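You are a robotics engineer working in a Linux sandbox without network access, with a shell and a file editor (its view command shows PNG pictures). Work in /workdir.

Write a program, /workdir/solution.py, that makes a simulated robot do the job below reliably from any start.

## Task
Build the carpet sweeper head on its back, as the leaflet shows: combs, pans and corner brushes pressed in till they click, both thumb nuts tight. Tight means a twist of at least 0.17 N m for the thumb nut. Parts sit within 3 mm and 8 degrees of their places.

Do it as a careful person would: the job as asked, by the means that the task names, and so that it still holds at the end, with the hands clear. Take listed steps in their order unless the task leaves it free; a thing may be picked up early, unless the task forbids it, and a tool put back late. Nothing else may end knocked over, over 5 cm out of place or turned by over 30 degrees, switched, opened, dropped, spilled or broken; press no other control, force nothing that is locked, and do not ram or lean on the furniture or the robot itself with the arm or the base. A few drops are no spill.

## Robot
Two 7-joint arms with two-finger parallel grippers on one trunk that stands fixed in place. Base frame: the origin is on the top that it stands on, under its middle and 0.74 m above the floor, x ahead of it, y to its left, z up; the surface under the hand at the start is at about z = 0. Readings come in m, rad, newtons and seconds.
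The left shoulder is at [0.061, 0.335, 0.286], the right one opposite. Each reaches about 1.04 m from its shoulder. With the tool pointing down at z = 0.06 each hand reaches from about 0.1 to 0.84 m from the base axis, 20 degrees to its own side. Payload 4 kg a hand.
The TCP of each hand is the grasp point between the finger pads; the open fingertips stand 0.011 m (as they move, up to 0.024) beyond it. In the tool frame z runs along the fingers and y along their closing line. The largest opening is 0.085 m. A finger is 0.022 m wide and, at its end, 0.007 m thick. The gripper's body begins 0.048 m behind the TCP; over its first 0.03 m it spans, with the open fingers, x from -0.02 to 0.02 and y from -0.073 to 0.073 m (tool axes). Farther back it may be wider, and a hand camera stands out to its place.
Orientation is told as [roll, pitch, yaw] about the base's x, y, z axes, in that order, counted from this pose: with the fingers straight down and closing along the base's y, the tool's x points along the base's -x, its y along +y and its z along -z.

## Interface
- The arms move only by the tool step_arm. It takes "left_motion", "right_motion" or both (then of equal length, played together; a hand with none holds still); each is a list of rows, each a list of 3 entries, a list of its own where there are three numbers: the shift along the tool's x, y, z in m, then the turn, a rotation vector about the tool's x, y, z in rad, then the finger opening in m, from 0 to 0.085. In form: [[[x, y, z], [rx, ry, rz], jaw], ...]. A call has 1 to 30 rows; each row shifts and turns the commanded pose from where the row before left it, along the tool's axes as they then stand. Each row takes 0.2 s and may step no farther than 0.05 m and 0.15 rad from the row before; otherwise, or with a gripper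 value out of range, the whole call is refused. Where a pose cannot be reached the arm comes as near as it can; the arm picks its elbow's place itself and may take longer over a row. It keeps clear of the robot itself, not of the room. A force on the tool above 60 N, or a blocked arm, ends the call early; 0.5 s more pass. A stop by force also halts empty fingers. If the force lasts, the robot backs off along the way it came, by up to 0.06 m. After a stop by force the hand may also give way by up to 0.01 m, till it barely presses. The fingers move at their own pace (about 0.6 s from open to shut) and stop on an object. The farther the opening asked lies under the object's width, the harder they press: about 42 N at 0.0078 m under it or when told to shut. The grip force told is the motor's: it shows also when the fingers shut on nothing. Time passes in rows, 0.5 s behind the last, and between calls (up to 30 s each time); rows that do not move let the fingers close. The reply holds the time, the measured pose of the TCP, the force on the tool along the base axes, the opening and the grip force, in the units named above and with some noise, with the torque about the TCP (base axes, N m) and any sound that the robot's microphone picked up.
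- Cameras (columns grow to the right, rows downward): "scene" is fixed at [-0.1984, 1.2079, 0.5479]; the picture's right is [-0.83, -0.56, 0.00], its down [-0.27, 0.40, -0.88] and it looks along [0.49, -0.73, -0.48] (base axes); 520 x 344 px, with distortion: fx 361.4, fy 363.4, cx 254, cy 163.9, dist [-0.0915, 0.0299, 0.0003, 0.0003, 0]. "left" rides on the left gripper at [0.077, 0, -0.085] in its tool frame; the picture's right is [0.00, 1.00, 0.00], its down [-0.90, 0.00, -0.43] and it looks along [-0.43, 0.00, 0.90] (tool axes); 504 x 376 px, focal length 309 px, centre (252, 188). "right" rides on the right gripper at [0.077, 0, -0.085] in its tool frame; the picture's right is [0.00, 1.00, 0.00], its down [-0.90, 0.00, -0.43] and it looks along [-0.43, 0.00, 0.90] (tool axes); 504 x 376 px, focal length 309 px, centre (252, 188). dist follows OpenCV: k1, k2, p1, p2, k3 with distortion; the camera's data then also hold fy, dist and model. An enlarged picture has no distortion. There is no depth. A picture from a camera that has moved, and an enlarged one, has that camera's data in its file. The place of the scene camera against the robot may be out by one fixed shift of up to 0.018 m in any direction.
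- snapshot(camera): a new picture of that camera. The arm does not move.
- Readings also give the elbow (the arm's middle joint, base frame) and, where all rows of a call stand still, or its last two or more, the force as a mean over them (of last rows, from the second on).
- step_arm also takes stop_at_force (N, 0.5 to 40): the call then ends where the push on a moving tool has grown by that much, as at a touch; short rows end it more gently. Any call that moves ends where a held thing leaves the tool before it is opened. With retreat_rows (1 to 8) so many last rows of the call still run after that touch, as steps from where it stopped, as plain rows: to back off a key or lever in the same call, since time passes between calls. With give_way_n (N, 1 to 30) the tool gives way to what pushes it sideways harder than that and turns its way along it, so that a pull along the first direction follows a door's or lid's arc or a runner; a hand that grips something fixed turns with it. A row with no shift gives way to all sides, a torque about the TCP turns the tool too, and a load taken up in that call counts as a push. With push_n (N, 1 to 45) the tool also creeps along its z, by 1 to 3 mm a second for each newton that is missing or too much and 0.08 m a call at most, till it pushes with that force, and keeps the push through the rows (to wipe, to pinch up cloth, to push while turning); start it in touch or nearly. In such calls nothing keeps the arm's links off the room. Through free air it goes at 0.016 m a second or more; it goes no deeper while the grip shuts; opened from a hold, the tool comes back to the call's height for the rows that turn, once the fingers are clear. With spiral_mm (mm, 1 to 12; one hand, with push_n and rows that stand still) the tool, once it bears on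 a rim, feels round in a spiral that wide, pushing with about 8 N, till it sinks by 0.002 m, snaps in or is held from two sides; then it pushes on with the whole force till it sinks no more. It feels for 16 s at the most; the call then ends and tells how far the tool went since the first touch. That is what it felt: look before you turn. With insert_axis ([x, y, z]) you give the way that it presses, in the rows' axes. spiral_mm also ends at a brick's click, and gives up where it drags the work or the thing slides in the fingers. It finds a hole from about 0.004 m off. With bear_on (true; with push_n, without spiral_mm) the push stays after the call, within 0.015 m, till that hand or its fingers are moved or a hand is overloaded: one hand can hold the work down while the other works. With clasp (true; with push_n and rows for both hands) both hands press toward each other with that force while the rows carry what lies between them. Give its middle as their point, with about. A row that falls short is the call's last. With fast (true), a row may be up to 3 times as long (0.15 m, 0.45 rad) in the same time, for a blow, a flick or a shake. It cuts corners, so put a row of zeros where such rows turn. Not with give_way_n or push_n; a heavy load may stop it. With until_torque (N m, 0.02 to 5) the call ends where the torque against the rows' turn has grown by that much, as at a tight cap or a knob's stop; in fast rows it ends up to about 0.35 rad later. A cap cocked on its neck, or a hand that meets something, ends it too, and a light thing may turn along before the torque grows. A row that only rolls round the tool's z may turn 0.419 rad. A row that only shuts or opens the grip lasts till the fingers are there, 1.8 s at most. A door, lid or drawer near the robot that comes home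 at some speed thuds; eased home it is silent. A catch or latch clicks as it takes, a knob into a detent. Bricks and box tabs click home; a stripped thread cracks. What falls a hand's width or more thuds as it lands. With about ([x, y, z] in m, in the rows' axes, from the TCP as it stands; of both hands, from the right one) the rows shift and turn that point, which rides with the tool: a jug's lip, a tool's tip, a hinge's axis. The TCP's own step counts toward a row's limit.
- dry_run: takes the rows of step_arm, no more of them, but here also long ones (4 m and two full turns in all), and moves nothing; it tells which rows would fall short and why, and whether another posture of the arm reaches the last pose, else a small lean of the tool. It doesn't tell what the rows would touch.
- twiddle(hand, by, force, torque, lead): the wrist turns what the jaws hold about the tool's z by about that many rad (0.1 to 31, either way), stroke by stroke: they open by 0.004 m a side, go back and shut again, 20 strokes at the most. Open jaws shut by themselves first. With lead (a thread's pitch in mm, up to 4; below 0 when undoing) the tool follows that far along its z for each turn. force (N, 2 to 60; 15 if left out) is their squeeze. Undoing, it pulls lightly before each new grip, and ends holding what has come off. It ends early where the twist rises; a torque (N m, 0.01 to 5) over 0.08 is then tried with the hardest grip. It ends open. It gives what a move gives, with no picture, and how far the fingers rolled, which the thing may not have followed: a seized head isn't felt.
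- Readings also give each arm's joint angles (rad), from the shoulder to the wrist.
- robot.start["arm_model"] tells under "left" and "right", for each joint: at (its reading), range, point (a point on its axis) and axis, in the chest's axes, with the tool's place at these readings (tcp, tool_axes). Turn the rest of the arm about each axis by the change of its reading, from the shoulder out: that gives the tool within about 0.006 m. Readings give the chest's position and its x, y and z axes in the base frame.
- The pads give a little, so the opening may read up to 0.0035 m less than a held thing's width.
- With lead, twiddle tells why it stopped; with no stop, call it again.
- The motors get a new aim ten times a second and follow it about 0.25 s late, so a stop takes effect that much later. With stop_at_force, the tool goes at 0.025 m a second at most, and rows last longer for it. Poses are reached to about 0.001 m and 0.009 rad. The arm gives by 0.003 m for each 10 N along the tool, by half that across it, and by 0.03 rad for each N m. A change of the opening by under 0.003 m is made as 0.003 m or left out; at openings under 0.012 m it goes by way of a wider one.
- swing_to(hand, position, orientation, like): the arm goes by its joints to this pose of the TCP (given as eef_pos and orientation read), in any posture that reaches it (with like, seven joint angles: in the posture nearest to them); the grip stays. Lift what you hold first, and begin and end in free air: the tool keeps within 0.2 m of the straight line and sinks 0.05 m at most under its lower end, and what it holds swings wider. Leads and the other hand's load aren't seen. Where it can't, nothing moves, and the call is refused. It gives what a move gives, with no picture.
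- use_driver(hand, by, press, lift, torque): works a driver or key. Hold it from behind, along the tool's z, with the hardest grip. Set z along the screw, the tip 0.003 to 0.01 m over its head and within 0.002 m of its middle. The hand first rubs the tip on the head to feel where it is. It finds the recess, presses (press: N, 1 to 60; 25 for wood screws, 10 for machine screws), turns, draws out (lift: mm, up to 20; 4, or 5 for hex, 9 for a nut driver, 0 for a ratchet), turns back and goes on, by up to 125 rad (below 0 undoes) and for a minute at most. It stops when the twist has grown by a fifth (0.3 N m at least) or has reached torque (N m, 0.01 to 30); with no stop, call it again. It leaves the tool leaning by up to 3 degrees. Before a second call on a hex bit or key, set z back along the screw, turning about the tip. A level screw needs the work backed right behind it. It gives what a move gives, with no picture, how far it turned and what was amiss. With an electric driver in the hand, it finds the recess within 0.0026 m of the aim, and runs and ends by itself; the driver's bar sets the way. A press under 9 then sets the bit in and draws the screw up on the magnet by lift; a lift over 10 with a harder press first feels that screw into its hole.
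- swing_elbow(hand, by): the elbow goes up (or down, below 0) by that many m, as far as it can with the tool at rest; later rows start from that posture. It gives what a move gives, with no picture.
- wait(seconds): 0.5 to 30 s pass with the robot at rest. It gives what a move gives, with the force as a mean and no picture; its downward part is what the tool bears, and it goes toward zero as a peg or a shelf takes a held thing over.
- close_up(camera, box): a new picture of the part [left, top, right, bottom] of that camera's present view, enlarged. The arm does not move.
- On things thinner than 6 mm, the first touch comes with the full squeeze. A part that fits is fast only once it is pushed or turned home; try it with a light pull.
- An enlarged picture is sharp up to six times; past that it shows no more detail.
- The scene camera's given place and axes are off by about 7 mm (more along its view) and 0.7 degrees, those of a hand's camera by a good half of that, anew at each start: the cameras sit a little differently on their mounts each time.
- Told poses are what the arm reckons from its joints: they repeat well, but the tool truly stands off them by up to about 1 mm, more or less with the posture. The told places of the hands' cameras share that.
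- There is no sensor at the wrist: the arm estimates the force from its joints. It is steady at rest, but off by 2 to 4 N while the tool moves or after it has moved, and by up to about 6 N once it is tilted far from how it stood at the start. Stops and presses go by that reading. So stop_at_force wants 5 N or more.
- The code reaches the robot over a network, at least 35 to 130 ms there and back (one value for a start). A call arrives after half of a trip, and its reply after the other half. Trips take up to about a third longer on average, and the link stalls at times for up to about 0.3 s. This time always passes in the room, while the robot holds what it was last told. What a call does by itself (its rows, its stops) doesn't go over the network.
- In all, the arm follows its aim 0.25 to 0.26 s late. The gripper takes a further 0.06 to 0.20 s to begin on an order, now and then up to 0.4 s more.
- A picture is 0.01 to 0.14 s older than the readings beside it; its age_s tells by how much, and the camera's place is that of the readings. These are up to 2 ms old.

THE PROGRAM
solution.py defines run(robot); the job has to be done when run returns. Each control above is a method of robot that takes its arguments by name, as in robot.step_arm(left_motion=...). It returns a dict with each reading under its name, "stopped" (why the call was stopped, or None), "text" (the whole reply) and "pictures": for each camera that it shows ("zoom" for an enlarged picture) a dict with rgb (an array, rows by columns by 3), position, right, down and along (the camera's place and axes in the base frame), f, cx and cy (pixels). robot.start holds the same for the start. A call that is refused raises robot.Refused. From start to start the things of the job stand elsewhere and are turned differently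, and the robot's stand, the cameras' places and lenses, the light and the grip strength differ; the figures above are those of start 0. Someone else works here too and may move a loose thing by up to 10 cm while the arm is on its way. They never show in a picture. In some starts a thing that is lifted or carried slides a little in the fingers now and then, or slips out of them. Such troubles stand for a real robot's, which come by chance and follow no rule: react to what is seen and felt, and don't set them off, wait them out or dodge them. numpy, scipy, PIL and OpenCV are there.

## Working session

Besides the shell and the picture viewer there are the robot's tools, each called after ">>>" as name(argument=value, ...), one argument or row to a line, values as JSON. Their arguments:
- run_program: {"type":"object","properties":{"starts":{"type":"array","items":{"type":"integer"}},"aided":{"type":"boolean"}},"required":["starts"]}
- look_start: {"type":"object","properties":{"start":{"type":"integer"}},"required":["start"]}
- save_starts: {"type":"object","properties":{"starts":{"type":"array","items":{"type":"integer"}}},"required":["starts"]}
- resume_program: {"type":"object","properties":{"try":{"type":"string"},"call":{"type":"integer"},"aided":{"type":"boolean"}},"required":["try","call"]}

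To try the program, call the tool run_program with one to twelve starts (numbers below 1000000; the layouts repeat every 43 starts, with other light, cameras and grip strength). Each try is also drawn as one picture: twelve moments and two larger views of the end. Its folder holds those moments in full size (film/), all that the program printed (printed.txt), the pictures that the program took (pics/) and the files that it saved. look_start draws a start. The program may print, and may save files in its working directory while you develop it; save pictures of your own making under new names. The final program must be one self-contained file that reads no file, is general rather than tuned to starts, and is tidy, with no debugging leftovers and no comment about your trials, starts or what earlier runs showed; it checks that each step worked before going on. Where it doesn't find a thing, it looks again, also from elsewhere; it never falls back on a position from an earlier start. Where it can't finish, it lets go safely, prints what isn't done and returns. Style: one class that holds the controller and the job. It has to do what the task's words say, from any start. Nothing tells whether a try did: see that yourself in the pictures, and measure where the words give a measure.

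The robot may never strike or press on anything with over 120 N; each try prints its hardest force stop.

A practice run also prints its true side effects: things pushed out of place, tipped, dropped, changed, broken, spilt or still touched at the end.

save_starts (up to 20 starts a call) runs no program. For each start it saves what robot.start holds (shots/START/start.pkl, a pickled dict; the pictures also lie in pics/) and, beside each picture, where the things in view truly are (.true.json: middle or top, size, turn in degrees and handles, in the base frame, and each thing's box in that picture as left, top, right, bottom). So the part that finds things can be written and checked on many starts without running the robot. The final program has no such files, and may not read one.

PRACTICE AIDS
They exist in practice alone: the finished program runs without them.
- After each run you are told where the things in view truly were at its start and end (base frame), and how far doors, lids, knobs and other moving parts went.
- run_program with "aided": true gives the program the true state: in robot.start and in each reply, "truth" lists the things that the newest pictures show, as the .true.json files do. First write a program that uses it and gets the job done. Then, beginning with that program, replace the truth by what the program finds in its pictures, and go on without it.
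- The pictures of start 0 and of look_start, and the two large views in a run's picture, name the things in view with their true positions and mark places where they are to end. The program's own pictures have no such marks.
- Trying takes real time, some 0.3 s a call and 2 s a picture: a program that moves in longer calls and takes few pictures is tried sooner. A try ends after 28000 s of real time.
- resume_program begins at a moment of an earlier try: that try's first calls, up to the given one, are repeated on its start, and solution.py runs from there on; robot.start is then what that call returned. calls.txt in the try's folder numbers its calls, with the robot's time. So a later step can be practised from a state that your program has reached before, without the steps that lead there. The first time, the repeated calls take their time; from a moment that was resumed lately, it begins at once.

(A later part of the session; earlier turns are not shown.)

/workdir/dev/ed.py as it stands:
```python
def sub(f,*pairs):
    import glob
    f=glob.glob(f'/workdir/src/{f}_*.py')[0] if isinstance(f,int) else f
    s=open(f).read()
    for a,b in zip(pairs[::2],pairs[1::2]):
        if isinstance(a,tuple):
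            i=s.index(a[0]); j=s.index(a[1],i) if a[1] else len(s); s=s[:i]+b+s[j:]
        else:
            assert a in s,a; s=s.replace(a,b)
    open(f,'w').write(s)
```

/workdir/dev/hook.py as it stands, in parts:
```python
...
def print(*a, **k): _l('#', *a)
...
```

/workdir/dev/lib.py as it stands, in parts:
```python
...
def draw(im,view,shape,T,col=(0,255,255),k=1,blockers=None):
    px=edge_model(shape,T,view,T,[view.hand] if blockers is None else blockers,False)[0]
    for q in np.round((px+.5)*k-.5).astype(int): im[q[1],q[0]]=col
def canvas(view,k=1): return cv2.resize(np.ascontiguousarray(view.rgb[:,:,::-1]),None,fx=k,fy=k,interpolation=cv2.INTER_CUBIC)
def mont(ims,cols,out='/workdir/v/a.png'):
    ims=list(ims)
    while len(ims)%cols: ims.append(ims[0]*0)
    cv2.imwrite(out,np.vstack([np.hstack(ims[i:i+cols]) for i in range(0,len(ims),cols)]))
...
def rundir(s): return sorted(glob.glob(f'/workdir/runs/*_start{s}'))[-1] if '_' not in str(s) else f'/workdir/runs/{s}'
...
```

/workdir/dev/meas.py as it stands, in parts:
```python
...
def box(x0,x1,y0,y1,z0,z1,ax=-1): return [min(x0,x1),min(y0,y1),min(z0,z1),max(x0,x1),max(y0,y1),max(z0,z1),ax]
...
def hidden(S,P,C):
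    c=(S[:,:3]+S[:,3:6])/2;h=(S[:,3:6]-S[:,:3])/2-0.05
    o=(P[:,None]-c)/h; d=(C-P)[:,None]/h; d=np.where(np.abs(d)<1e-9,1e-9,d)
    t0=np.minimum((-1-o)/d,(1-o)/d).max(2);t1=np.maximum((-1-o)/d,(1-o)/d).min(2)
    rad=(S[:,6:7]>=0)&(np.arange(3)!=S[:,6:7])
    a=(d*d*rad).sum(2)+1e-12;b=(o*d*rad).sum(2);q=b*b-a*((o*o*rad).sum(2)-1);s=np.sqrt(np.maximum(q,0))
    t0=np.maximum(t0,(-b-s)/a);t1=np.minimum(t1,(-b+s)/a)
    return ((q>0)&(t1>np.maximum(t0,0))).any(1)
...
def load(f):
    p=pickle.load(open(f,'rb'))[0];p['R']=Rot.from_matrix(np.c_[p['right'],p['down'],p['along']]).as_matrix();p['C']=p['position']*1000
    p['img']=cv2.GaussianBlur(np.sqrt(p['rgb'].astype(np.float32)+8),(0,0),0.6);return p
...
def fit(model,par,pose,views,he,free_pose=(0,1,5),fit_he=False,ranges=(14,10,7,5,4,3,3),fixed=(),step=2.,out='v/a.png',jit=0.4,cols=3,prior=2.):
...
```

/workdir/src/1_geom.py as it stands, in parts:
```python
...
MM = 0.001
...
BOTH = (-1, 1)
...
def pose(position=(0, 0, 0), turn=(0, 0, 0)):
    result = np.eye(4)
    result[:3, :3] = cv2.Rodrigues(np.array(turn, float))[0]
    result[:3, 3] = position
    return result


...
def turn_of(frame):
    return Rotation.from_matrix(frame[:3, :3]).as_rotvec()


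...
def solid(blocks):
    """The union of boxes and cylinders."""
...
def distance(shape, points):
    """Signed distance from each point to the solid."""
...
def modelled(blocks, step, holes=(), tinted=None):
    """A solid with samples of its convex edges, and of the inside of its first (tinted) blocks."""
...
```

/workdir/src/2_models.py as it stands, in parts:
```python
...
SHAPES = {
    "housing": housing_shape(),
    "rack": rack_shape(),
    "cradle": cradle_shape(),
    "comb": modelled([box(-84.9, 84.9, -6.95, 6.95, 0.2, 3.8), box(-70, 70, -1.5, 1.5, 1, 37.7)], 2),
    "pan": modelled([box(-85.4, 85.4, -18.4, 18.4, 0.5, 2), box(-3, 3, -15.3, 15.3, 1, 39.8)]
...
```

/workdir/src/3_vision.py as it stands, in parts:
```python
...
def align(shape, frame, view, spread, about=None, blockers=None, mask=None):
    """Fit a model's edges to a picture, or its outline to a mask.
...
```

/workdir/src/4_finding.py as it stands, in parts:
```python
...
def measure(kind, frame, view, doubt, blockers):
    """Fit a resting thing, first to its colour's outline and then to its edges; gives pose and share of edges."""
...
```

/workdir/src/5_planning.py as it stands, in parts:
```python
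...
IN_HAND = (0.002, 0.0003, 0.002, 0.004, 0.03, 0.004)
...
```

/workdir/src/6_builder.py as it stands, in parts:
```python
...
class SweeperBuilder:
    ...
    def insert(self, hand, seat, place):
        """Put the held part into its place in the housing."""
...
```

View /workdir/v/a.png

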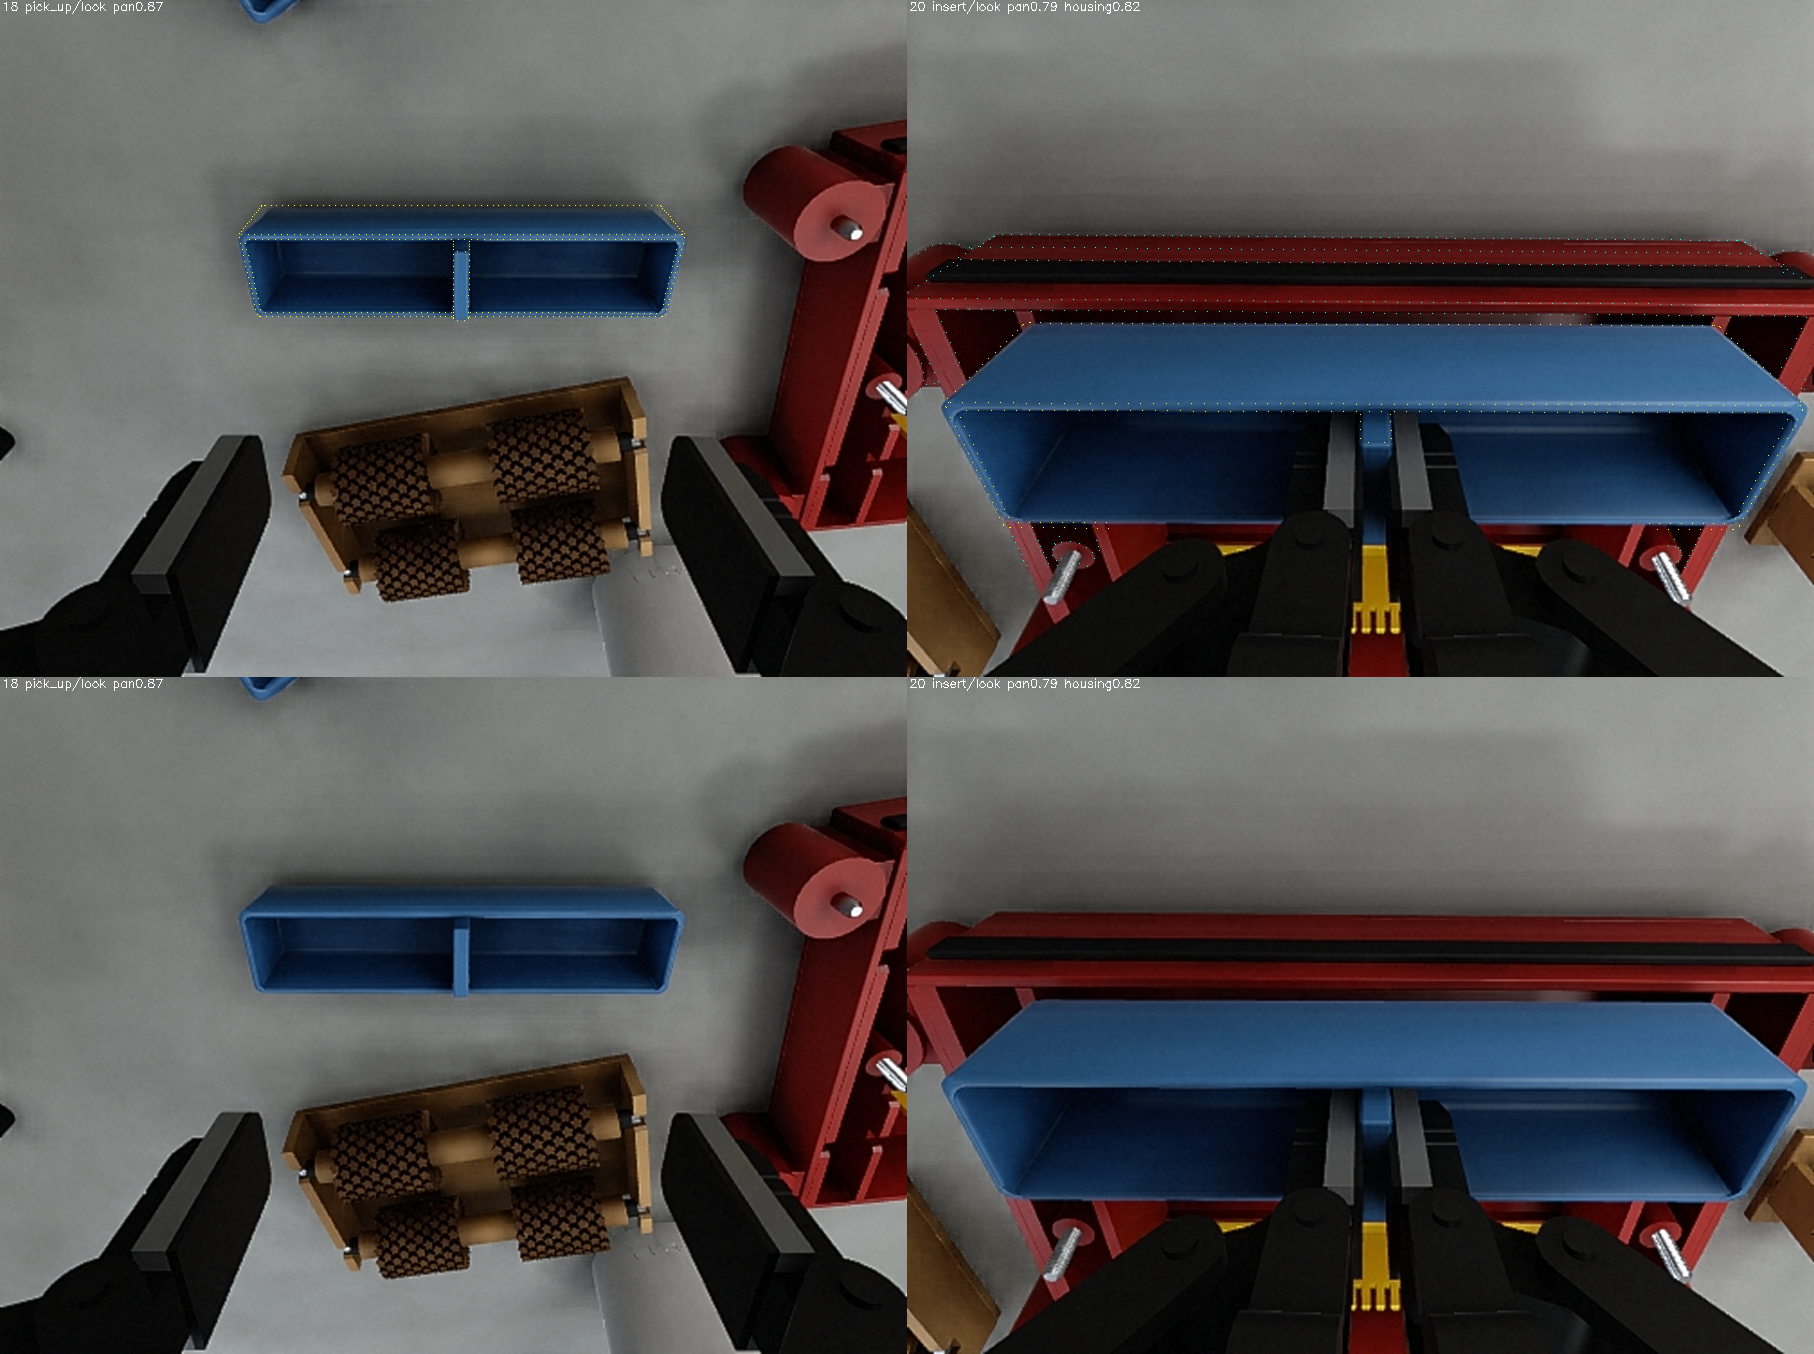

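```bash
cd /workdir; cat dev/meas.py; cat dev/m_p.py; ls runs/005_start1 | head -100 | tr '\n' ' '; python3 - <<'E'
import json,glob
d=json.load(open(glob.glob('/workdir/shots/1/**/*left*.true.json',recursive=True)[0]))
print(d if not isinstance(d,list) else [x for x in d if 'pan' in str(x)])
E
```

```text
"""Development only: fit dimensions of box/cylinder models to pictures."""
import numpy as np, cv2, pickle, sys
from scipy.spatial.transform import Rotation as Rot
from scipy.optimize import least_squares
def box(x0,x1,y0,y1,z0,z1,ax=-1): return [min(x0,x1),min(y0,y1),min(z0,z1),max(x0,x1),max(y0,y1),max(z0,z1),ax]
def cz(x,y,r,z0,z1): return box(x-r,x+r,y-r,y+r,z0,z1,2)
def cx(y,z,r,x0,x1): return box(x0,x1,y-r,y+r,z-r,z+r,0)
def inside(S,P):
    c=(S[:,:3]+S[:,3:6])/2;h=(S[:,3:6]-S[:,:3])/2
    u=(P[:,None]-c)/h; rad=(S[:,6:7]>=0)&(np.arange(3)!=S[:,6:7])
    return ((np.abs(u)<1).all(2)&((u*u*rad).sum(2)<1)).any(1)
def hidden(S,P,C):
    c=(S[:,:3]+S[:,3:6])/2;h=(S[:,3:6]-S[:,:3])/2-0.05
    o=(P[:,None]-c)/h; d=(C-P)[:,None]/h; d=np.where(np.abs(d)<1e-9,1e-9,d)
    t0=np.minimum((-1-o)/d,(1-o)/d).max(2);t1=np.maximum((-1-o)/d,(1-o)/d).min(2)
    rad=(S[:,6:7]>=0)&(np.arange(3)!=S[:,6:7])
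    a=(d*d*rad).sum(2)+1e-12;b=(o*d*rad).sum(2);q=b*b-a*((o*o*rad).sum(2)-1);s=np.sqrt(np.maximum(q,0))
    t0=np.maximum(t0,(-b-s)/a);t1=np.minimum(t1,(-b+s)/a)
    return ((q>0)&(t1>np.maximum(t0,0))).any(1)
def samples(S,C,step):
    I=[];F=[];T=[];A=[];B=[];E=np.eye(3)
    for i,s in enumerate(S):
        L=s[3:6]-s[:3];ax=int(s[6])
        if ax<0:
            for k in range(3):
                n=max(1,int(L[k]/step));a,b=(k+1)%3,(k+2)%3
                for fa in(0,1):
                    for fb in(0,1):
                        for t in (np.arange(n)+.5)/n:
                            I.append(i);F.append(t*E[k]+fa*E[a]+fb*E[b]);T.append(E[k]);A.append(E[a]);B.append(E[b])
        else:
            a,b=(ax+1)%3,(ax+2)%3;n=max(12,int(np.pi*L[a]/step))
            for th in np.arange(n)*2*np.pi/n:
                r=np.cos(th)*E[a]+np.sin(th)*E[b]
                for f in(0,1):
                    I.append(i);F.append(f*E[ax]+.5*(E[a]+E[b]+r));T.append(np.cross(E[ax],r));A.append(r);B.append(E[ax])
            v=C-(s[:3]+s[3:6])/2;d=np.hypot(v[a],v[b])
            if d>L[a]*.6:
                n=max(1,int(L[ax]/step))
                for sg in(-1,1):
                    th=np.arctan2(v[b],v[a])+sg*np.arccos(L[a]/2/d);r=np.cos(th)*E[a]+np.sin(th)*E[b]
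                    for t in (np.arange(n)+.5)/n:
                        I.append(i);F.append(t*E[ax]+.5*(E[a]+E[b]+r));T.append(E[ax]);A.append(r);B.append(r*0)
    I,F,T,A,B=map(np.array,(I,F,T,A,B));P=S[I,:3]+F*(S[I,3:6]-S[I,:3])
    cnt=sum(inside(S,P+.15*(sa*A+sb*B)).astype(int) for sa in(-1,1) for sb in(-1,1))
    sil=np.abs(B).sum(1)==0
    ok=np.where(sil,cnt==2,cnt==1)&~hidden(S,P,C)
    return I[ok],F[ok],T[ok]
def load(f):
    p=pickle.load(open(f,'rb'))[0];p['R']=Rot.from_matrix(np.c_[p['right'],p['down'],p['along']]).as_matrix();p['C']=p['position']*1000
    p['img']=cv2.GaussianBlur(np.sqrt(p['rgb'].astype(np.float32)+8),(0,0),0.6);return p
def cam(v,he): return v['R']@Rot.from_rotvec(he[3:]/300).as_matrix(),v['C']+v['R']@he[:3]
def proj(v,he,pose,P):
    R,C=cam(v,he);Q=(P@Rot.from_euler('xyz',pose[3:],degrees=True).as_matrix().T+pose[:3]-C)@R
    return Q[:,:2]/Q[:,2:]*v['f']+[v['cx']-.5,v['cy']-.5]
def fit(model,par,pose,views,he,free_pose=(0,1,5),fit_he=False,ranges=(14,10,7,5,4,3,3),fixed=(),step=2.,out='v/a.png',jit=0.4,cols=3,prior=2.):
    names=[k for k in par if k not in fixed];nv=len(views);p0=np.array([par[k] for k in names],float)
    x=np.r_[p0,pose,he,np.zeros(3*nv)];n=len(names);x0=x.copy()
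    sig=np.r_[np.full(n,prior),[50 if i in free_pose else 1e-3 for i in range(6)],np.full(6,4 if fit_he else 1e-3),np.full(3*nv,jit)]
    def un(x): return np.array(model({**par,**dict(zip(names,x[:n]))}),float),x[n:n+6],[x[n+6:n+12]+np.r_[x[n+12+3*i:n+15+3*i],0,0,0] for i in range(nv)]
    for it,rg in enumerate(ranges):
        S,po,hs=un(x);M=[]
        for v,h in zip(views,hs):
            C=Rot.from_euler('xyz',po[3:],degrees=True).as_matrix().T@(cam(v,h)[1]-po[:3])
            I,F,T=samples(S,C,step);P=S[I,:3]+F*(S[I,3:6]-S[I,:3]);u=proj(v,h,po,P);t=proj(v,h,po,P+.1*T)-u
            t/=np.linalg.norm(t,axis=1)[:,None];N=np.c_[-t[:,1],t[:,0]];o=np.arange(-rg-1,rg+1.01,.25)
            pr=0
            for k in(-1.5,0,1.5):
                g=(u+k*t)[:,None]+o[:,None]*N[:,None];pr=pr+cv2.remap(v['img'],g[...,0].astype('f4'),g[...,1].astype('f4'),cv2.INTER_CUBIC,borderMode=cv2.BORDER_REPLICATE)/3
            G=np.linalg.norm(pr[:,4:]-pr[:,:-4],axis=2);oo=o[2:-2]
            pk=(G[:,1:-1]>=G[:,:-2])&(G[:,1:-1]>=G[:,2:]);W=np.sqrt(G[:,1:-1])*pk*np.exp(-(oo[1:-1]/rg)**2);k=W.argmax(1);g=G[np.arange(len(k)),k+1]
            ok=(g>.35)&(W.max(1)>0)&(u>3).all(1)&(u<[500,372]).all(1)
            M.append((I[ok],F[ok],(u+oo[k+1,None]*N)[ok],N[ok],u))
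        sg=sig.copy()
        if it<2: sg[:n]*=.05
        def res(x):
            S,po,hs=un(x)
            r=np.concatenate([((proj(v,h,po,S[I,:3]+F*(S[I,3:6]-S[I,:3]))-q)*N).sum(1) for v,h,(I,F,q,N,_) in zip(views,hs,M)])
            c=rg/5;return np.r_[np.sign(r)*np.sqrt(np.log1p((r/c)**2))/2,(x-x0)/sg]
        x=least_squares(res,x,max_nfev=12,x_scale=np.minimum(sg,1)).x
    S,po,hs=un(x);ims=[]
    for v,m in zip(views,M):
        im=cv2.resize(v['rgb'][:,:,::-1],None,fx=1.3,fy=1.3,interpolation=cv2.INTER_CUBIC)
        for q in np.round((m[4]+.5)*1.3-.5).astype(int):
            if 0<=q[0]<im.shape[1] and 0<=q[1]<im.shape[0]: im[q[1],q[0]]=(255,255,0) if model.__name__ in('housing','guard','roller') else (0,0,255)
        ims.append(im)
    while len(ims)%cols: ims.append(ims[0]*0)
    cv2.imwrite(out,np.vstack([np.hstack(ims[i:i+cols]) for i in range(0,len(ims),cols)]))
    print(model.__name__,{k:round(float(a),2) for k,a in zip(names,x)},'pose',po.round(2),'he',x[n+6:n+12].round(2),'jit',x[n+12:].round(1))
    return x[n+6:n+12]
from meas import *
L=lambda s:[load(f'runs/005_start1/{n}.pkl') for n in s.split()]
heR=np.array([3.07,0.41,-2.41,2.3,-1.4,-0.23])
def wheel(p):
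    S=[box(-p['bl'],p['bl'],-p['bw'],p['bw'],0,p['bh'])]
    for k,x in enumerate((-78,-26,26,78)):
        d=p.get(f'd{k}',0)
        S+=[cx(0,p['z'],p['r'],x+d-p['t'],x+d+p['t']),cx(0,p['z'],p['r2'],x+d-p['t2'],x+d+p['t2']),cx(0,p['z'],p['r3'],x+d-p['t3'],x+d+p['t3']),cx(0,p['z'],p['ar'],x+d-p['al'],x+d+p['al'])]
        for s in(-1,1):
            S+=[box(x+s*p['u0'],x+s*p['u1'],-p['uw'],p['uw'],1,p['z']-3)]
            for t in(-1,1): S+=[box(x+s*p['u0'],x+s*p['u1'],t*p['nw'],t*p['uw'],1,p['uh'])]
    return S
def guard(p):
    return [box(s*p['wi'],s*p['w'],-p['l'],p['l'],0,p['h']) for s in(-1,1)]+[box(-p['w'],p['w'],s*p['li'],s*p['l'],0,p['h']) for s in(-1,1)]+[box(-p['w'],p['w'],-p['m'],p['m'],0,p['h']),cz(0,0,p['r'],1,p['h']+.2)]
def nut(p): return [cz(0,0,p['r'],0,p['h']),cz(0,0,p['ri'],1,p['h']+.2)]
def corner(p): return [cz(0,0,p['r'],0,p['h']),cz(0,0,p['r2'],1,p['h2']),cz(0,0,p['r3'],18.5,19)]
def pan(p):
    return [box(-p['l'],p['l'],-p['w'],p['w'],0,2),box(-p['d'],p['d'],-p['dw'],p['dw'],1,p['dh'])]+[box(-p['l'],p['l'],s*p['wi'],s*p['w'],0,p['h']) for s in(-1,1)]+[box(s*p['li'],s*p['l'],-p['w'],p['w'],0,p['h']) for s in(-1,1)]
def comb(p): return [box(-p['l'],p['l'],-p['w'],p['w'],0,p['h']),box(-p['l2'],p['l2'],-p['t'],p['t'],1,p['h2'])]
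def roller(p):
    S=[box(-p['bl'],p['bl'],-p['bw'],p['bw'],0,p['bh'])]
    for s in(-1,1):
        y=s*p['y']
        S+=[box(s*p['u0'],s*p['u1'],-p['uw'],p['uw'],1,24),cx(y,p['z'],p['cr'],-p['cl'],p['cl']),cx(y,p['z'],p['kr'],-p['kl'],p['kl']),cx(y,p['z'],p['ar'],-p['al'],p['al'])]
        S+=[box(s*p['u0'],s*p['u1'],a,b,1,p['uh']) for a,b in[(-p['uw'],-40),(-32,32),(40,p['uw'])]]
        for t in(-1,1): S+=[cx(y,p['z'],p['r'],t*p['g0'],t*p['g1'])]
    return S
R=(20,14,10,7,5,4,3)
fit(wheel,dict(bl=93,bw=25,bh=3,z=30,r=23,t=5.5,r2=21.5,t2=7,r3=16,t3=7.3,ar=2.7,al=13.5,u0=10,u1=15,uw=13,nw=3.8,uh=34),[244.7,-109,0,0,0,-92.5],L('wheel0 wheel1 wheel2'),heR,ranges=R,out='v/p0.png',step=1.5)
fit(guard,dict(w=14.5,wi=10,l=83,li=77,m=27,h=8,r=3.8),[332,-173,0,0,0,6],L('guard0 guard1'),heR,ranges=R,out='v/p1.png',cols=2)
fit(nut,dict(r=12,h=10,ri=3.2),[462,-276,0,0,0,0],L('nut0 nut1'),heR,ranges=R,out='v/p2.png',step=1,free_pose=(0,1),cols=2)
fit(corner,dict(r=13.5,h=9,r2=12,h2=10,r3=13.5),[327,-51,0,0,0,0],L('corner0 corner1'),heR,ranges=R,out='v/p3.png',step=1,free_pose=(0,1),cols=2)
heL=fit(pan,dict(l=85.5,w=18.5,li=83.5,wi=16.5,h=36,d=3,dw=16,dh=40),[340,427,0,0,0,-99],L('pan0 pan1 pan2'),np.zeros(6),fit_he=True,ranges=R,out='v/p4.png',fixed=['l'])
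fit(comb,dict(l=85,w=7,h=4,l2=70,t=1.5,h2=38),[439,291,0,0,0,-76],L('comb0 comb1 comb2'),heL,fit_he=True,ranges=R,out='v/p5.png',fixed=['l'])
fit(roller,dict(bl=92,bw=54,bh=3,y=36,u0=86,u1=92,uw=52,uh=32,z=28,cr=9,cl=80,kr=5,kl=85,ar=2.7,al=89.5,r=20.5,g0=17,g1=68),[193,441,0,0,0,-86],L('roller0 roller1 roller2'),heL,fit_he=True,ranges=R,out='v/p6.png',fixed=['y'])
I=[cv2.imread(f'v/p{i}.png') for i in range(7)];w=I[0].shape[1]//3
cv2.imwrite('v/a.png',np.vstack([I[0],np.hstack([I[1][:,w:],I[2][:,w:],I[3][:,w:]]),np.hstack([I[4][:,w:2*w],I[5][:,2*w:],I[6][:,:w]])]))
H0.pkl H0.png H1.pkl H1.png H2.pkl H2.png H3.pkl H3.png H4.pkl H4.png Hz0.pkl Hz0.png Hz1.pkl Hz1.png Hz2.pkl Hz2.png Hz3.pkl Hz3.png calls.txt comb0.pkl comb0.png comb1.pkl comb1.png comb2.pkl comb2.png corner0.pkl corner0.png corner1.pkl corner1.png film.png guard0.pkl guard0.png guard1.pkl guard1.png nut0.pkl nut0.png nut1.pkl nut1.png pan0.pkl pan0.png pan1.pkl pan1.png pan2.pkl pan2.png printed.txt roller0.pkl roller0.png roller1.pkl roller1.png roller2.pkl roller2.png solution.py wheel0.pkl wheel0.png wheel1.pkl wheel1.png wheel2.pkl wheel2.png {'time_s': 0.0, 'things': [{'name': 'sweeper housing', 'centre': [0.268, 0.157, 0.03], 'size': [0.3, 0.202, 0.06], 'yaw': 90.0, 'tilt': 0, 'foot_top_z': [0.0, 0.061], 'box': [95, 0, 454, 51]}, {'name': 'brush roller', 'centre': [0.157, 0.439, 0.028], 'size': [0.179, 0.042, 0.042], 'yaw': -86.0, 'tilt': 11, 'foot_top_z': [0.003, 0.052]}, {'name': 'wheel guard', 'centre': [0.56, -0.195, 0.004], 'size': [0.029, 0.166, 0.008], 'yaw': 1.0, 'tilt': 0, 'foot_top_z': [0.0, 0.008], 'box': [0, 203, 55, 227]}, {'name': 'brush roller', 'centre': [0.229, 0.443, 0.028], 'size': [0.179, 0.042, 0.042], 'yaw': -86.0, 'tilt': 11, 'foot_top_z': [0.003, 0.052]}, {'name': 'wheel guard',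 'centre': [0.332, -0.173, 0.004], 'size': [0.029, 0.166, 0.008], 'yaw': 6.0, 'tilt': 0, 'foot_top_z': [0.0, 0.008], 'box': [0, 0, 12, 13]}, {'name': 'sweeper wheel', 'centre': [0.249, -0.031, 0.03], 'size': [0.027, 0.046, 0.046], 'yaw': -93.0, 'tilt': 11, 'foot_top_z': [0.003, 0.057]}, {'name': 'sweeper wheel', 'centre': [0.246, -0.083, 0.03], 'size': [0.027, 0.046, 0.046], 'yaw': -93.0, 'tilt': 11, 'foot_top_z': [0.003, 0.057]}, {'name': 'sweeper wheel', 'centre': [0.244, -0.135, 0.03], 'size': [0.027, 0.046, 0.046], 'yaw': -93.0, 'tilt': 11, 'foot_top_z': [0.003, 0.057]}, {'name': 'sweeper wheel', 'centre': [0.24, -0.187, 0.03], 'size': [0.027, 0.046, 0.046], 'yaw': -93.0, 'tilt': 11, 'foot_top_z': [0.003, 0.057]}, {'name': 'brush comb', 'centre': [0.439, 0.291, 0.019], 'size': [0.17, 0.014, 0.038], 'yaw': -76.0, 'tilt': 0, 'foot_top_z': [0.0, 0.038], 'box': [314, 94, 482, 146]}, {'name': 'dust pan', 'centre': [0.34, 0.427, 0.02], 'size': [0.171, 0.037, 0.04], 'yaw': -99.0, 'tilt': 0, 'foot_top_z': [0.0, 0.04], 'box': [466, 0, 504, 28]}, {'name': 'thumb nut', 'centre': [0.473, -0.397, 0.005], 'size': [0.025, 0.025, 0.01], 'yaw': -67.0, 'tilt': 0, 'foot_top_z': [0.0, 0.011]}, {'name': 'brush comb', 'centre': [0.439, 0.037, 0.005], 'size': [0.17, 0.014, 0.038], 'yaw': -113.0, 'tilt': 99, 'foot_top_z': [-0.005, 0.015], 'box': [71, 76, 226, 166]}, {'name': 'dust pan', 'centre': [0.522, 0.492, 0.02], 'size': [0.171, 0.037, 0.04], 'yaw': -157.0, 'tilt': 0, 'foot_top_z': [0.0, 0.04]}, {'name': 'thumb nut', 'centre': [0.462, -0.276, 0.005], 'size': [0.025, 0.025, 0.01], 'yaw': -84.0, 'tilt': 0, 'foot_top_z': [0.0, 0.011]}, {'name': 'corner brush', 'centre': [0.327, -0.051, 0.01], 'size': [0.028, 0.028, 0.019], 'yaw': 74.0, 'tilt': 0, 'foot_top_z': [0.0, 0.019], 'box': [26, 0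, 66, 15]}]}
```

```bash
cd /workdir; python3 - <<'E'
import cv2,numpy as np
ims=[cv2.imread(f'runs/005_start1/pan{i}.png') for i in range(3)]
def g(im): return np.clip((im/255.)**0.7*290,0,255).astype('u1')
ims=[cv2.resize(g(i),None,fx=1.9,fy=1.9,interpolation=cv2.INTER_CUBIC) for i in ims]
a=cv2.imread('runs/010_start1/v018.png')[90:200,120:400]; a=cv2.resize(g(a),(ims[0].shape[1],376),interpolation=cv2.INTER_CUBIC)
b=cv2.imread('runs/010_start1/v020.png')[160:310,0:190]; b=cv2.resize(g(b),(ims[0].shape[1]//2,ims[0].shape[0]-376),interpolation=cv2.INTER_CUBIC)
c=cv2.imread('runs/010_start1/v020.png')[160:310,170:360]; c=cv2.resize(g(c),(ims[0].shape[1]-b.shape[1],ims[0].shape[0]-376),interpolation=cv2.INTER_CUBIC)
cv2.imwrite('v/a.png',np.vstack([np.hstack(ims[:2]),np.hstack([ims[2],np.vstack([a,np.hstack([b,c])])])]))
E
```

```text
(no output)
```

View /workdir/v/a.png

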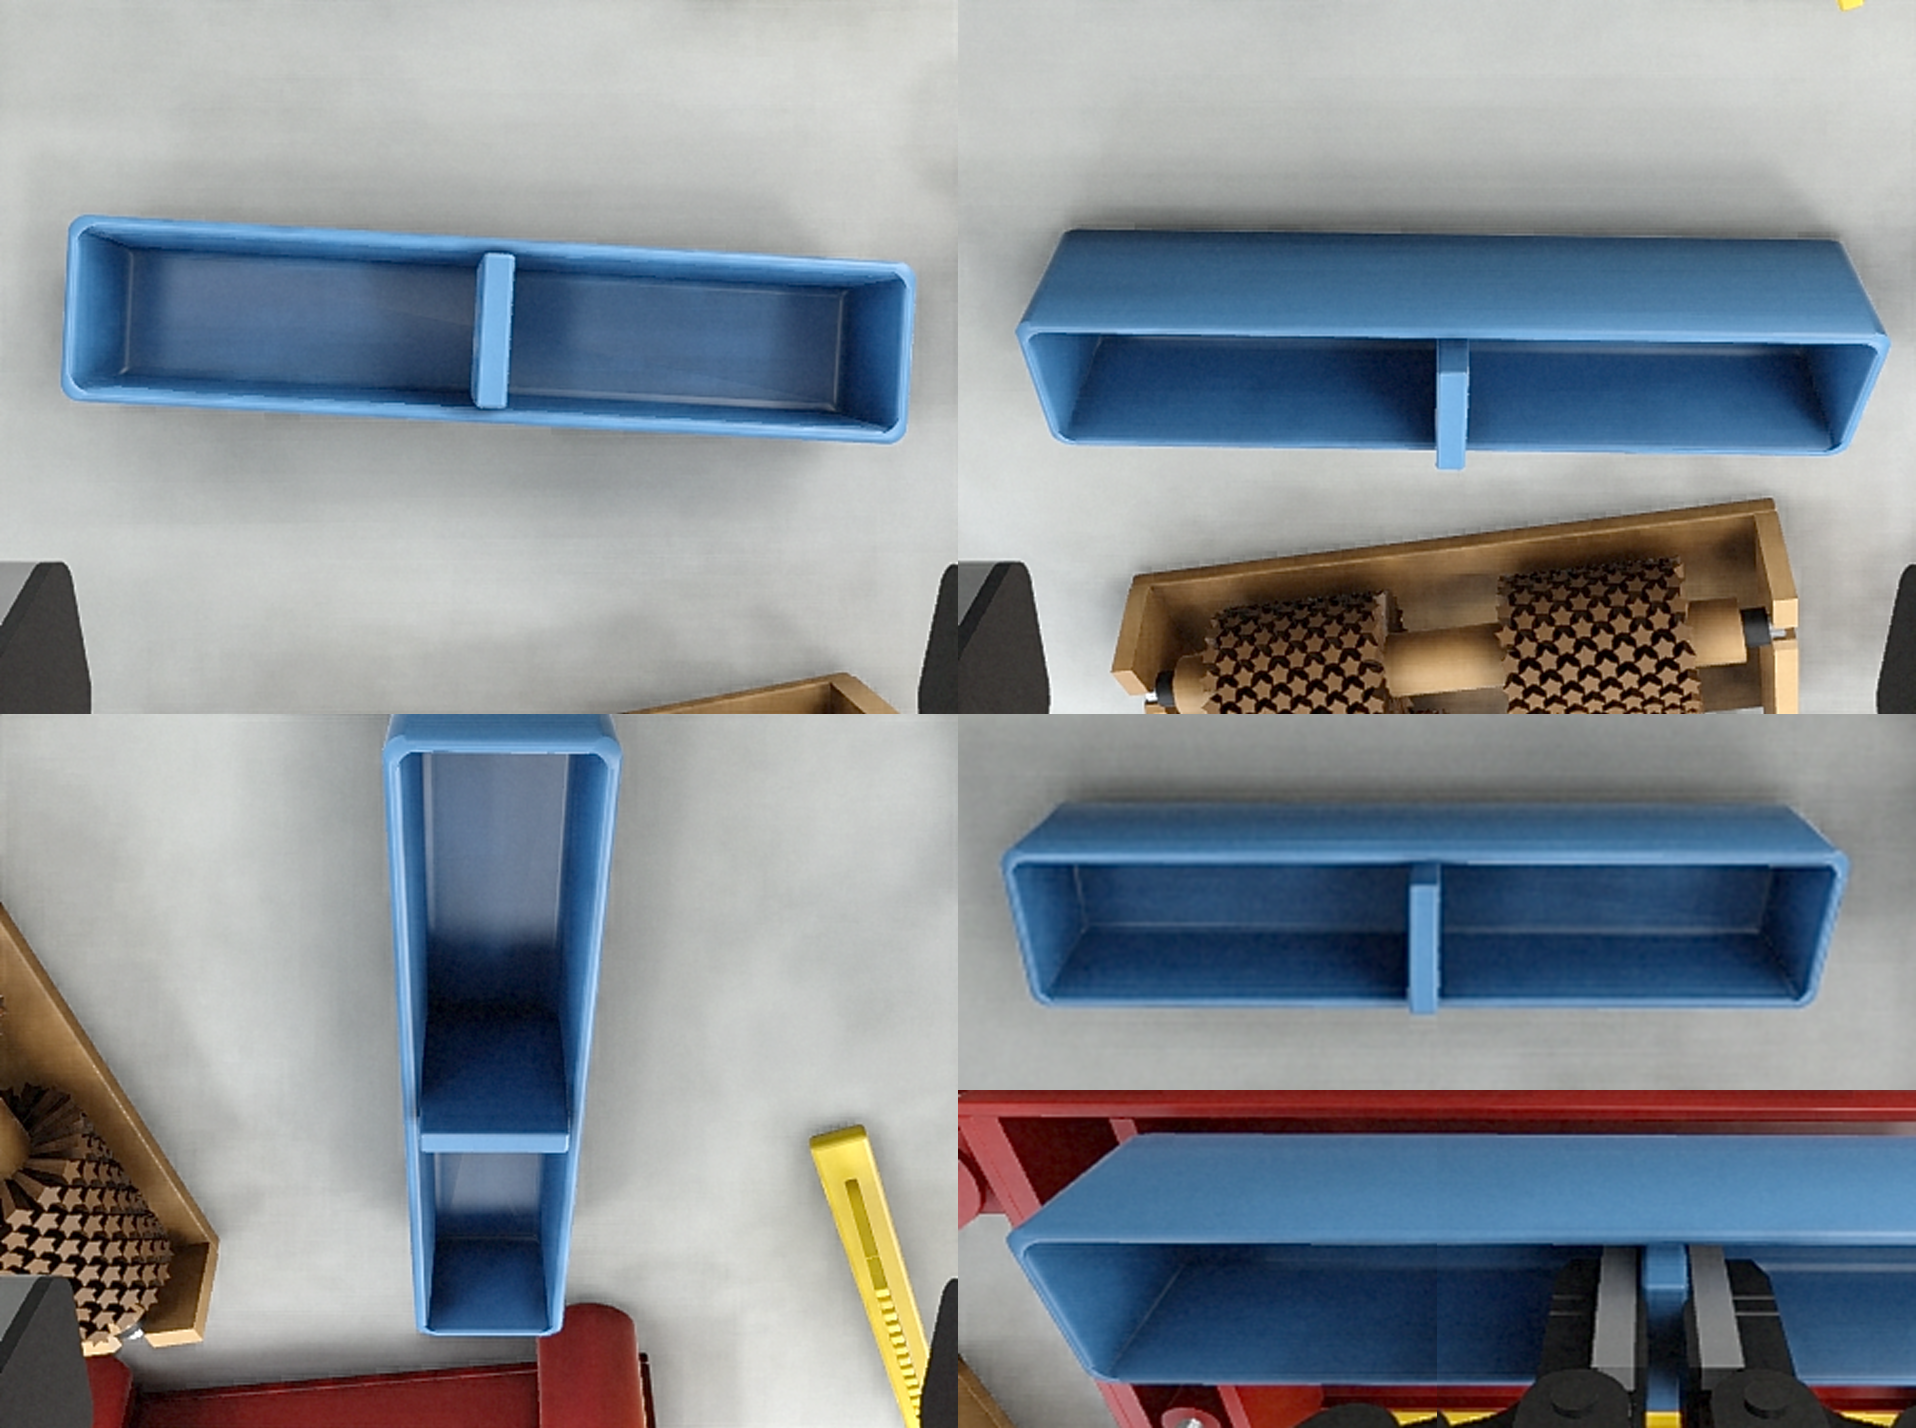

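```bash
cd /workdir; python3 - <<'E'
import sys; sys.path.insert(0,'dev')
from ed import sub
sub('dev/meas.py',"""    ok=np.where(sil,cnt==2,cnt==1)&~hidden(S,P,C)""","""    ok=np.where(sil,cnt==2,cnt==1)&~hidden(S,P,C)&(I<EDGED[0])""","def box(x0","EDGED=[999]\ndef box(x0")
E
cat > dev/m_pan.py <<'E'
import sys; sys.path.insert(0,'dev')
import meas
from meas import *
import lib
L=lambda s:[load(f'runs/005_start1/{n}.pkl') for n in s.split()]
v=lib.load(1,18); mount=v.meta['args'][1]
V=L('pan0 pan1 pan2')
p=V[0]; print(p.keys())
def conv(v):
    return dict(rgb=v.rgb,f=v.f,cx=v.meta['cx'],cy=v.meta['cy'],R=v.camera[:3,:3],C=v.camera[:3,3]*1000,img=cv2.GaussianBlur(np.sqrt(v.rgb.astype(np.float32)+8),(0,0),0.6))
print(np.linalg.inv(lib.NOMINAL_MOUNT)@mount)
def pan(p):
    return ([box(-p['lb'],p['lb'],-p['wb'],p['wb'],0,1),box(-p['d'],p['d'],-p['dw'],p['dw'],1,p['dh'])]
      +[box(-p['li'],p['li'],s*p['wi'],s*p['w'],p['h']-.6,p['h']) for s in(-1,1)]+[box(s*p['li'],s*p['l'],-p['wi'],p['wi'],p['h']-.6,p['h']) for s in(-1,1)]
      +[box(-p['lb'],p['lb'],s*(p['wb']-1),s*p['wb'],0.5,p['h']-.3) for s in(-1,1)]+[box(s*(p['lb']-1),s*p['lb'],-p['wb'],p['wb'],0.5,p['h']-.3) for s in(-1,1)])
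meas.EDGED[0]=6
R=(20,14,10,7,5,4,3,2.5,2)
he=fit(pan,dict(l=85.5,w=18.5,li=83.5,wi=16.5,h=32,d=3,dw=15.3,dh=40,lb=83,wb=16),[340,427,0,0,0,-99],V,np.zeros(6),fit_he=True,ranges=R,out='v/a.png',fixed=['l'],cols=2,step=1.5,prior=3)
E
python3 dev/m_pan.py
```

```text
dict_keys(['position', 'right', 'down', 'along', 'f', 'cx', 'cy', 'age_s', 'rgb', 'tool', 'R', 'C', 'img'])
[[ 1.  0.  0. -0.]
 [-0.  1. -0.  0.]
 [-0.  0.  1.  0.]
 [ 0.  0.  0.  1.]]
pan {'w': 18.48, 'li': 83.55, 'wi': 15.95, 'h': 32.41, 'd': 3.0, 'dw': 14.92, 'dh': 39.95, 'lb': 83.14, 'wb': 15.04} pose [ 341.4   427.11    0.      0.      0.   -100.07] he [-0.55 -0.19  0.3  -0.64 -2.03  1.26] jit [-0.   0.2 -0.3 -0.1  0.2 -0.3  0.1 -0.4  0.6]
```

View /workdir/v/a.png

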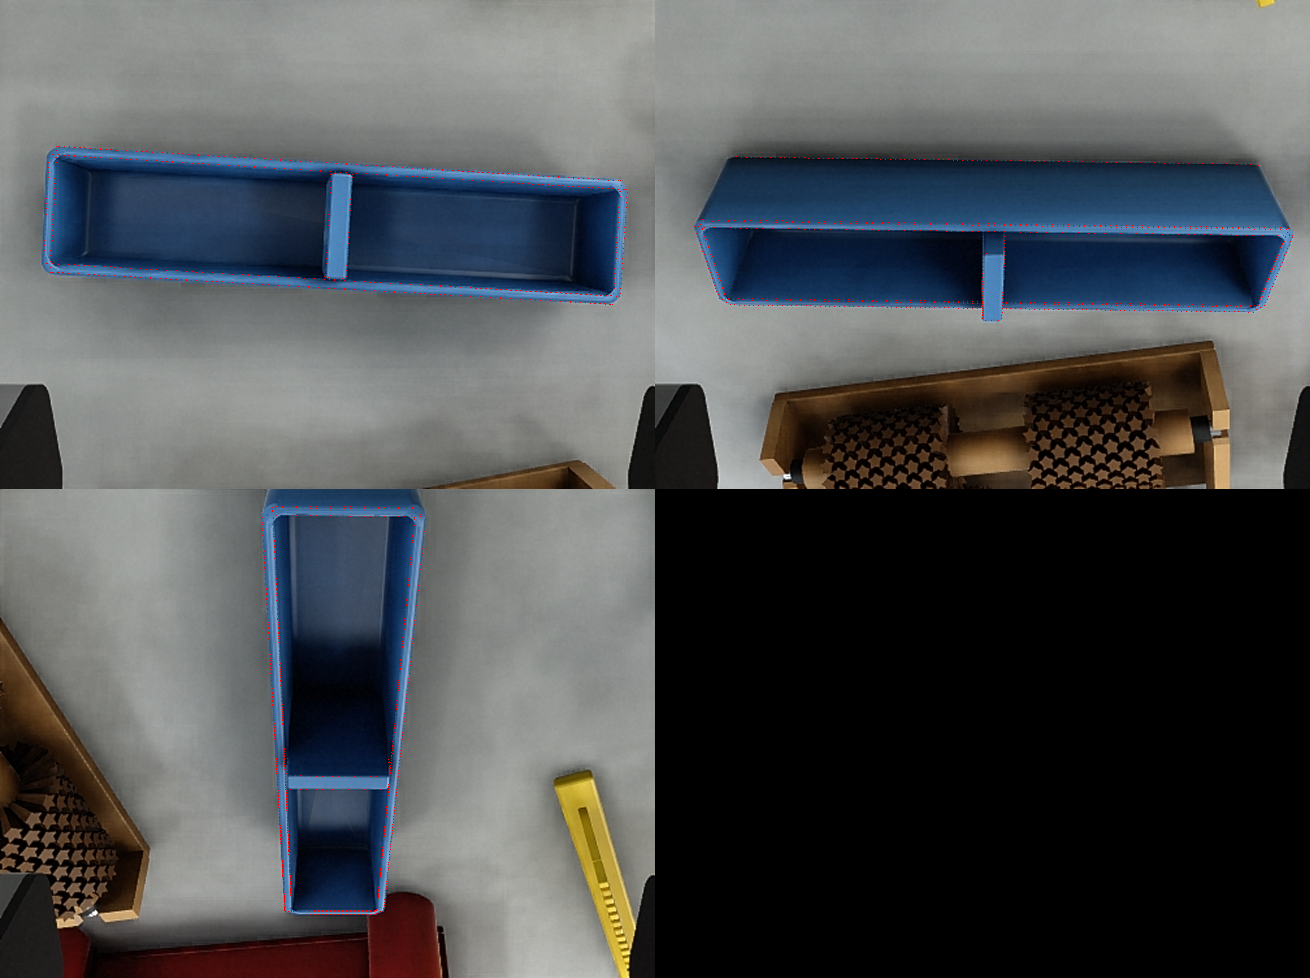

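```bash
cd /workdir; python3 - <<'E'
import sys; sys.path.insert(0,'dev')
from ed import sub
sub(1,'''def modelled(blocks, step, holes=(), tinted=None):
    """A solid with samples of its convex edges, and of the inside of its first (tinted) blocks."""
    shape, unit, rows = solid(blocks), np.eye(3), []
    shape.step = step * MM
    for middle, half, axis in zip(shape.middle, shape.half, shape.axis):''','''def modelled(blocks, step, holes=(), tinted=None, edgeless=()):
    """A solid with samples of its convex edges, and of the inside of its first (tinted) blocks."""
    shape, unit, rows = solid([*blocks, *edgeless]), np.eye(3), []
    shape.step = step * MM
    for middle, half, axis in zip(shape.middle[:len(blocks)], shape.half, shape.axis):''',
"cloud[distance(solid(blocks[:tinted]), cloud)","cloud[distance(solid([*blocks[:tinted], *edgeless]), cloud)")
sub(2,('    "pan": modelled','    "wheel": modelled'),'''    "pan": modelled([box(-83.1, 83.1, -15.05, 15.05, 0, 1), box(-3, 3, -14.95, 14.95, 1, 39.95)]
                    + [box(-83.5, 83.5, s * 15.95, s * 18.5, 31.8, 32.4) for s in BOTH]
                    + [box(s * 83.55, s * 85.5, -16, 16, 31.8, 32.4) for s in BOTH], 2.5,
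                    edgeless=[block for s in BOTH for x, y, z in ((83.1, 15.05, 0.5), (84.3, 16.8, 16)) for block in (
                        box(-x, x, s * (y - 2), s * y, z, z + 16), box(s * (x - 2), s * x, -y, y, z, z + 16))]),
''')
E
cat > dev/t_pan.py <<'E'
import sys; sys.path.insert(0,'dev')
from lib import *
ims=[]
for s in (1,16,20):
    d=rundir(s); ids=[]
    for f in sorted(glob.glob(d+'/v*.pkl')):
        m,fits=pickle.load(open(f,'rb'))
        if any(x[0]=='pan' for x in fits): ids.append(int(f[-7:-4]))
    for i in ids[::2]:
        v=load(s,i); T=[x for x in v.fits if x[0]=='pan'][0][1]
        if i==ids[0]: F,q=measure('pan',T,v,1,[v.hand]); A=pose(T[:3,3])
        else: F,q=align(SHAPES['pan'],T,v,IN_HAND,about=v.tool); A=v.tool
        dd=inv(A)@F@inv(T)@A; print(s,i,round(q,2),dd[:3,3]*1e3,np.degrees(turn_of(dd)),F[:3,3]*1e3)
        im=canvas(v,1.3); draw(im,v,SHAPES['pan'],F,k=1.3); ims.append(im)
mont(ims,2)
E
python3 dev/t_pan.py; grep -n -A30 "view 9 " runs/010_start35/log.txt | cut -c1-260
```

```text
1 18 0.94 [ 0.31 -0.01  0.23] [-0.03 -0.06  0.02] [340.94 427.31  -0.76]
1 20 0.76 [ 1.4   0.13 -0.71] [-0.1   3.08 -0.06] [346.8  156.59  48.68]
16 17 0.92 [ 0.18  0.04 -0.16] [-0.01  0.02  0.03] [491.34 456.84  -0.88]
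16 19 0.79 [ 1.26  0.19 -0.51] [-0.05  3.45 -0.13] [377.31 153.2   50.27]
20 17 0.88 [-0.1   0.89  0.54] [ 0.3   0.08 -0.25] [529.31 562.94  -0.28]
20 19 0.82 [ 1.    0.03 -0.11] [-0.03  3.65 -0.11] [391.91 123.    48.51]
29:c38 view 9 pick_up/look
30-   fit comb mask q0.97 [-1.4  0.1  0.1] [-0.   0.1 -0.2]
31-   fit comb q0.90 [ 0.3 -0.4  0. ] [-0.  0.  0.]
32-c39 t92 r pick_up/grasp n3 [472.8 116.8  77.8] F [-0.4, -0.2, -1.2] o12.9 g0 
33-c40 t93 r pick_up/grasp/settle n2 [471.7 115.6  77.4] F [-0.9, -0.1, 0.3] o12.9 g0 
34-c41 t95 r pick_up/grasp/feel n9 [471.7 114.9  38.2] F [0.3, 2.1, 0.1] o12.9 g0 
35-c42 t96 r pick_up/grasp/settle n2 [472.4 116.7  37.7] F [1.1, 2.1, 0.6] o12.9 g0 
36-c43 t97 r pick_up/grasp/settle n2 [471.8 115.4  37.7] F [0.7, 2.8, 1.3] o12.9 g0 
37-c44 t99 r pick_up/grasp/set_jaw n2 [471.8 115.4  37.7] F [0.62, 2.76, 1.37] o3.3 g37 
38-c45 t100 r pick_up n4 [471.1 115.5  67.8] F [-0.3, 1.3, -0.8] o3.3 g37 
39-c47 t102 r insert/travel n9 [405.3 154.3 120.6] F [1.4, 1.5, 0.4] o0.0 g34 stopped in row 5 (right hand): the held thing left the tool; the commanded pose is now the measured one
40-Traceback (most recent call last):
41-  File "solution.py", line 1303, in run
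42-    else: b.run()
43-          ~~~~~^^
44-  File "solution.py", line 1248, in run
45-    filled = self.install(open_seats)
46-  File "solution.py", line 1240, in install
47-    return open_seats[j] if self.deliver(plans[i][j].hand, open_seats[j]) else None
48-                            ~~~~~~~~~~~~^^^^^^^^^^^^^^^^^^^^^^^^^^^^^^^^^
49-  File "solution.py", line 1127, in deliver
50-    return self.insert(hand, seat, inv(self.housing.frame) @ frame)
51-           ~~~~~~~~~~~^^^^^^^^^^^^^^^^^^^^^^^^^^^^^^^^^^^^^^^^^^^^^
52-  File "solution.py", line 1178, in insert
53-    self.travel(hand, self.aloft(hand, goal(entry[0] + 0.005)))
54-    ~~~~~~~~~~~^^^^^^^^^^^^^^^^^^^^^^^^^^^^^^^^^^^^^^^^^^^^^^^^
55-  File "solution.py", line 949, in travel
56-    return self.go(hand, *path, goal, rest=1)
57-           ~~~~~~~^^^^^^^^^^^^^^^^^^^^^^^^^^^
58-  File "solution.py", line 896, in go
59-    raise Trouble(f"the {hand} hand was stopped on its way")
```

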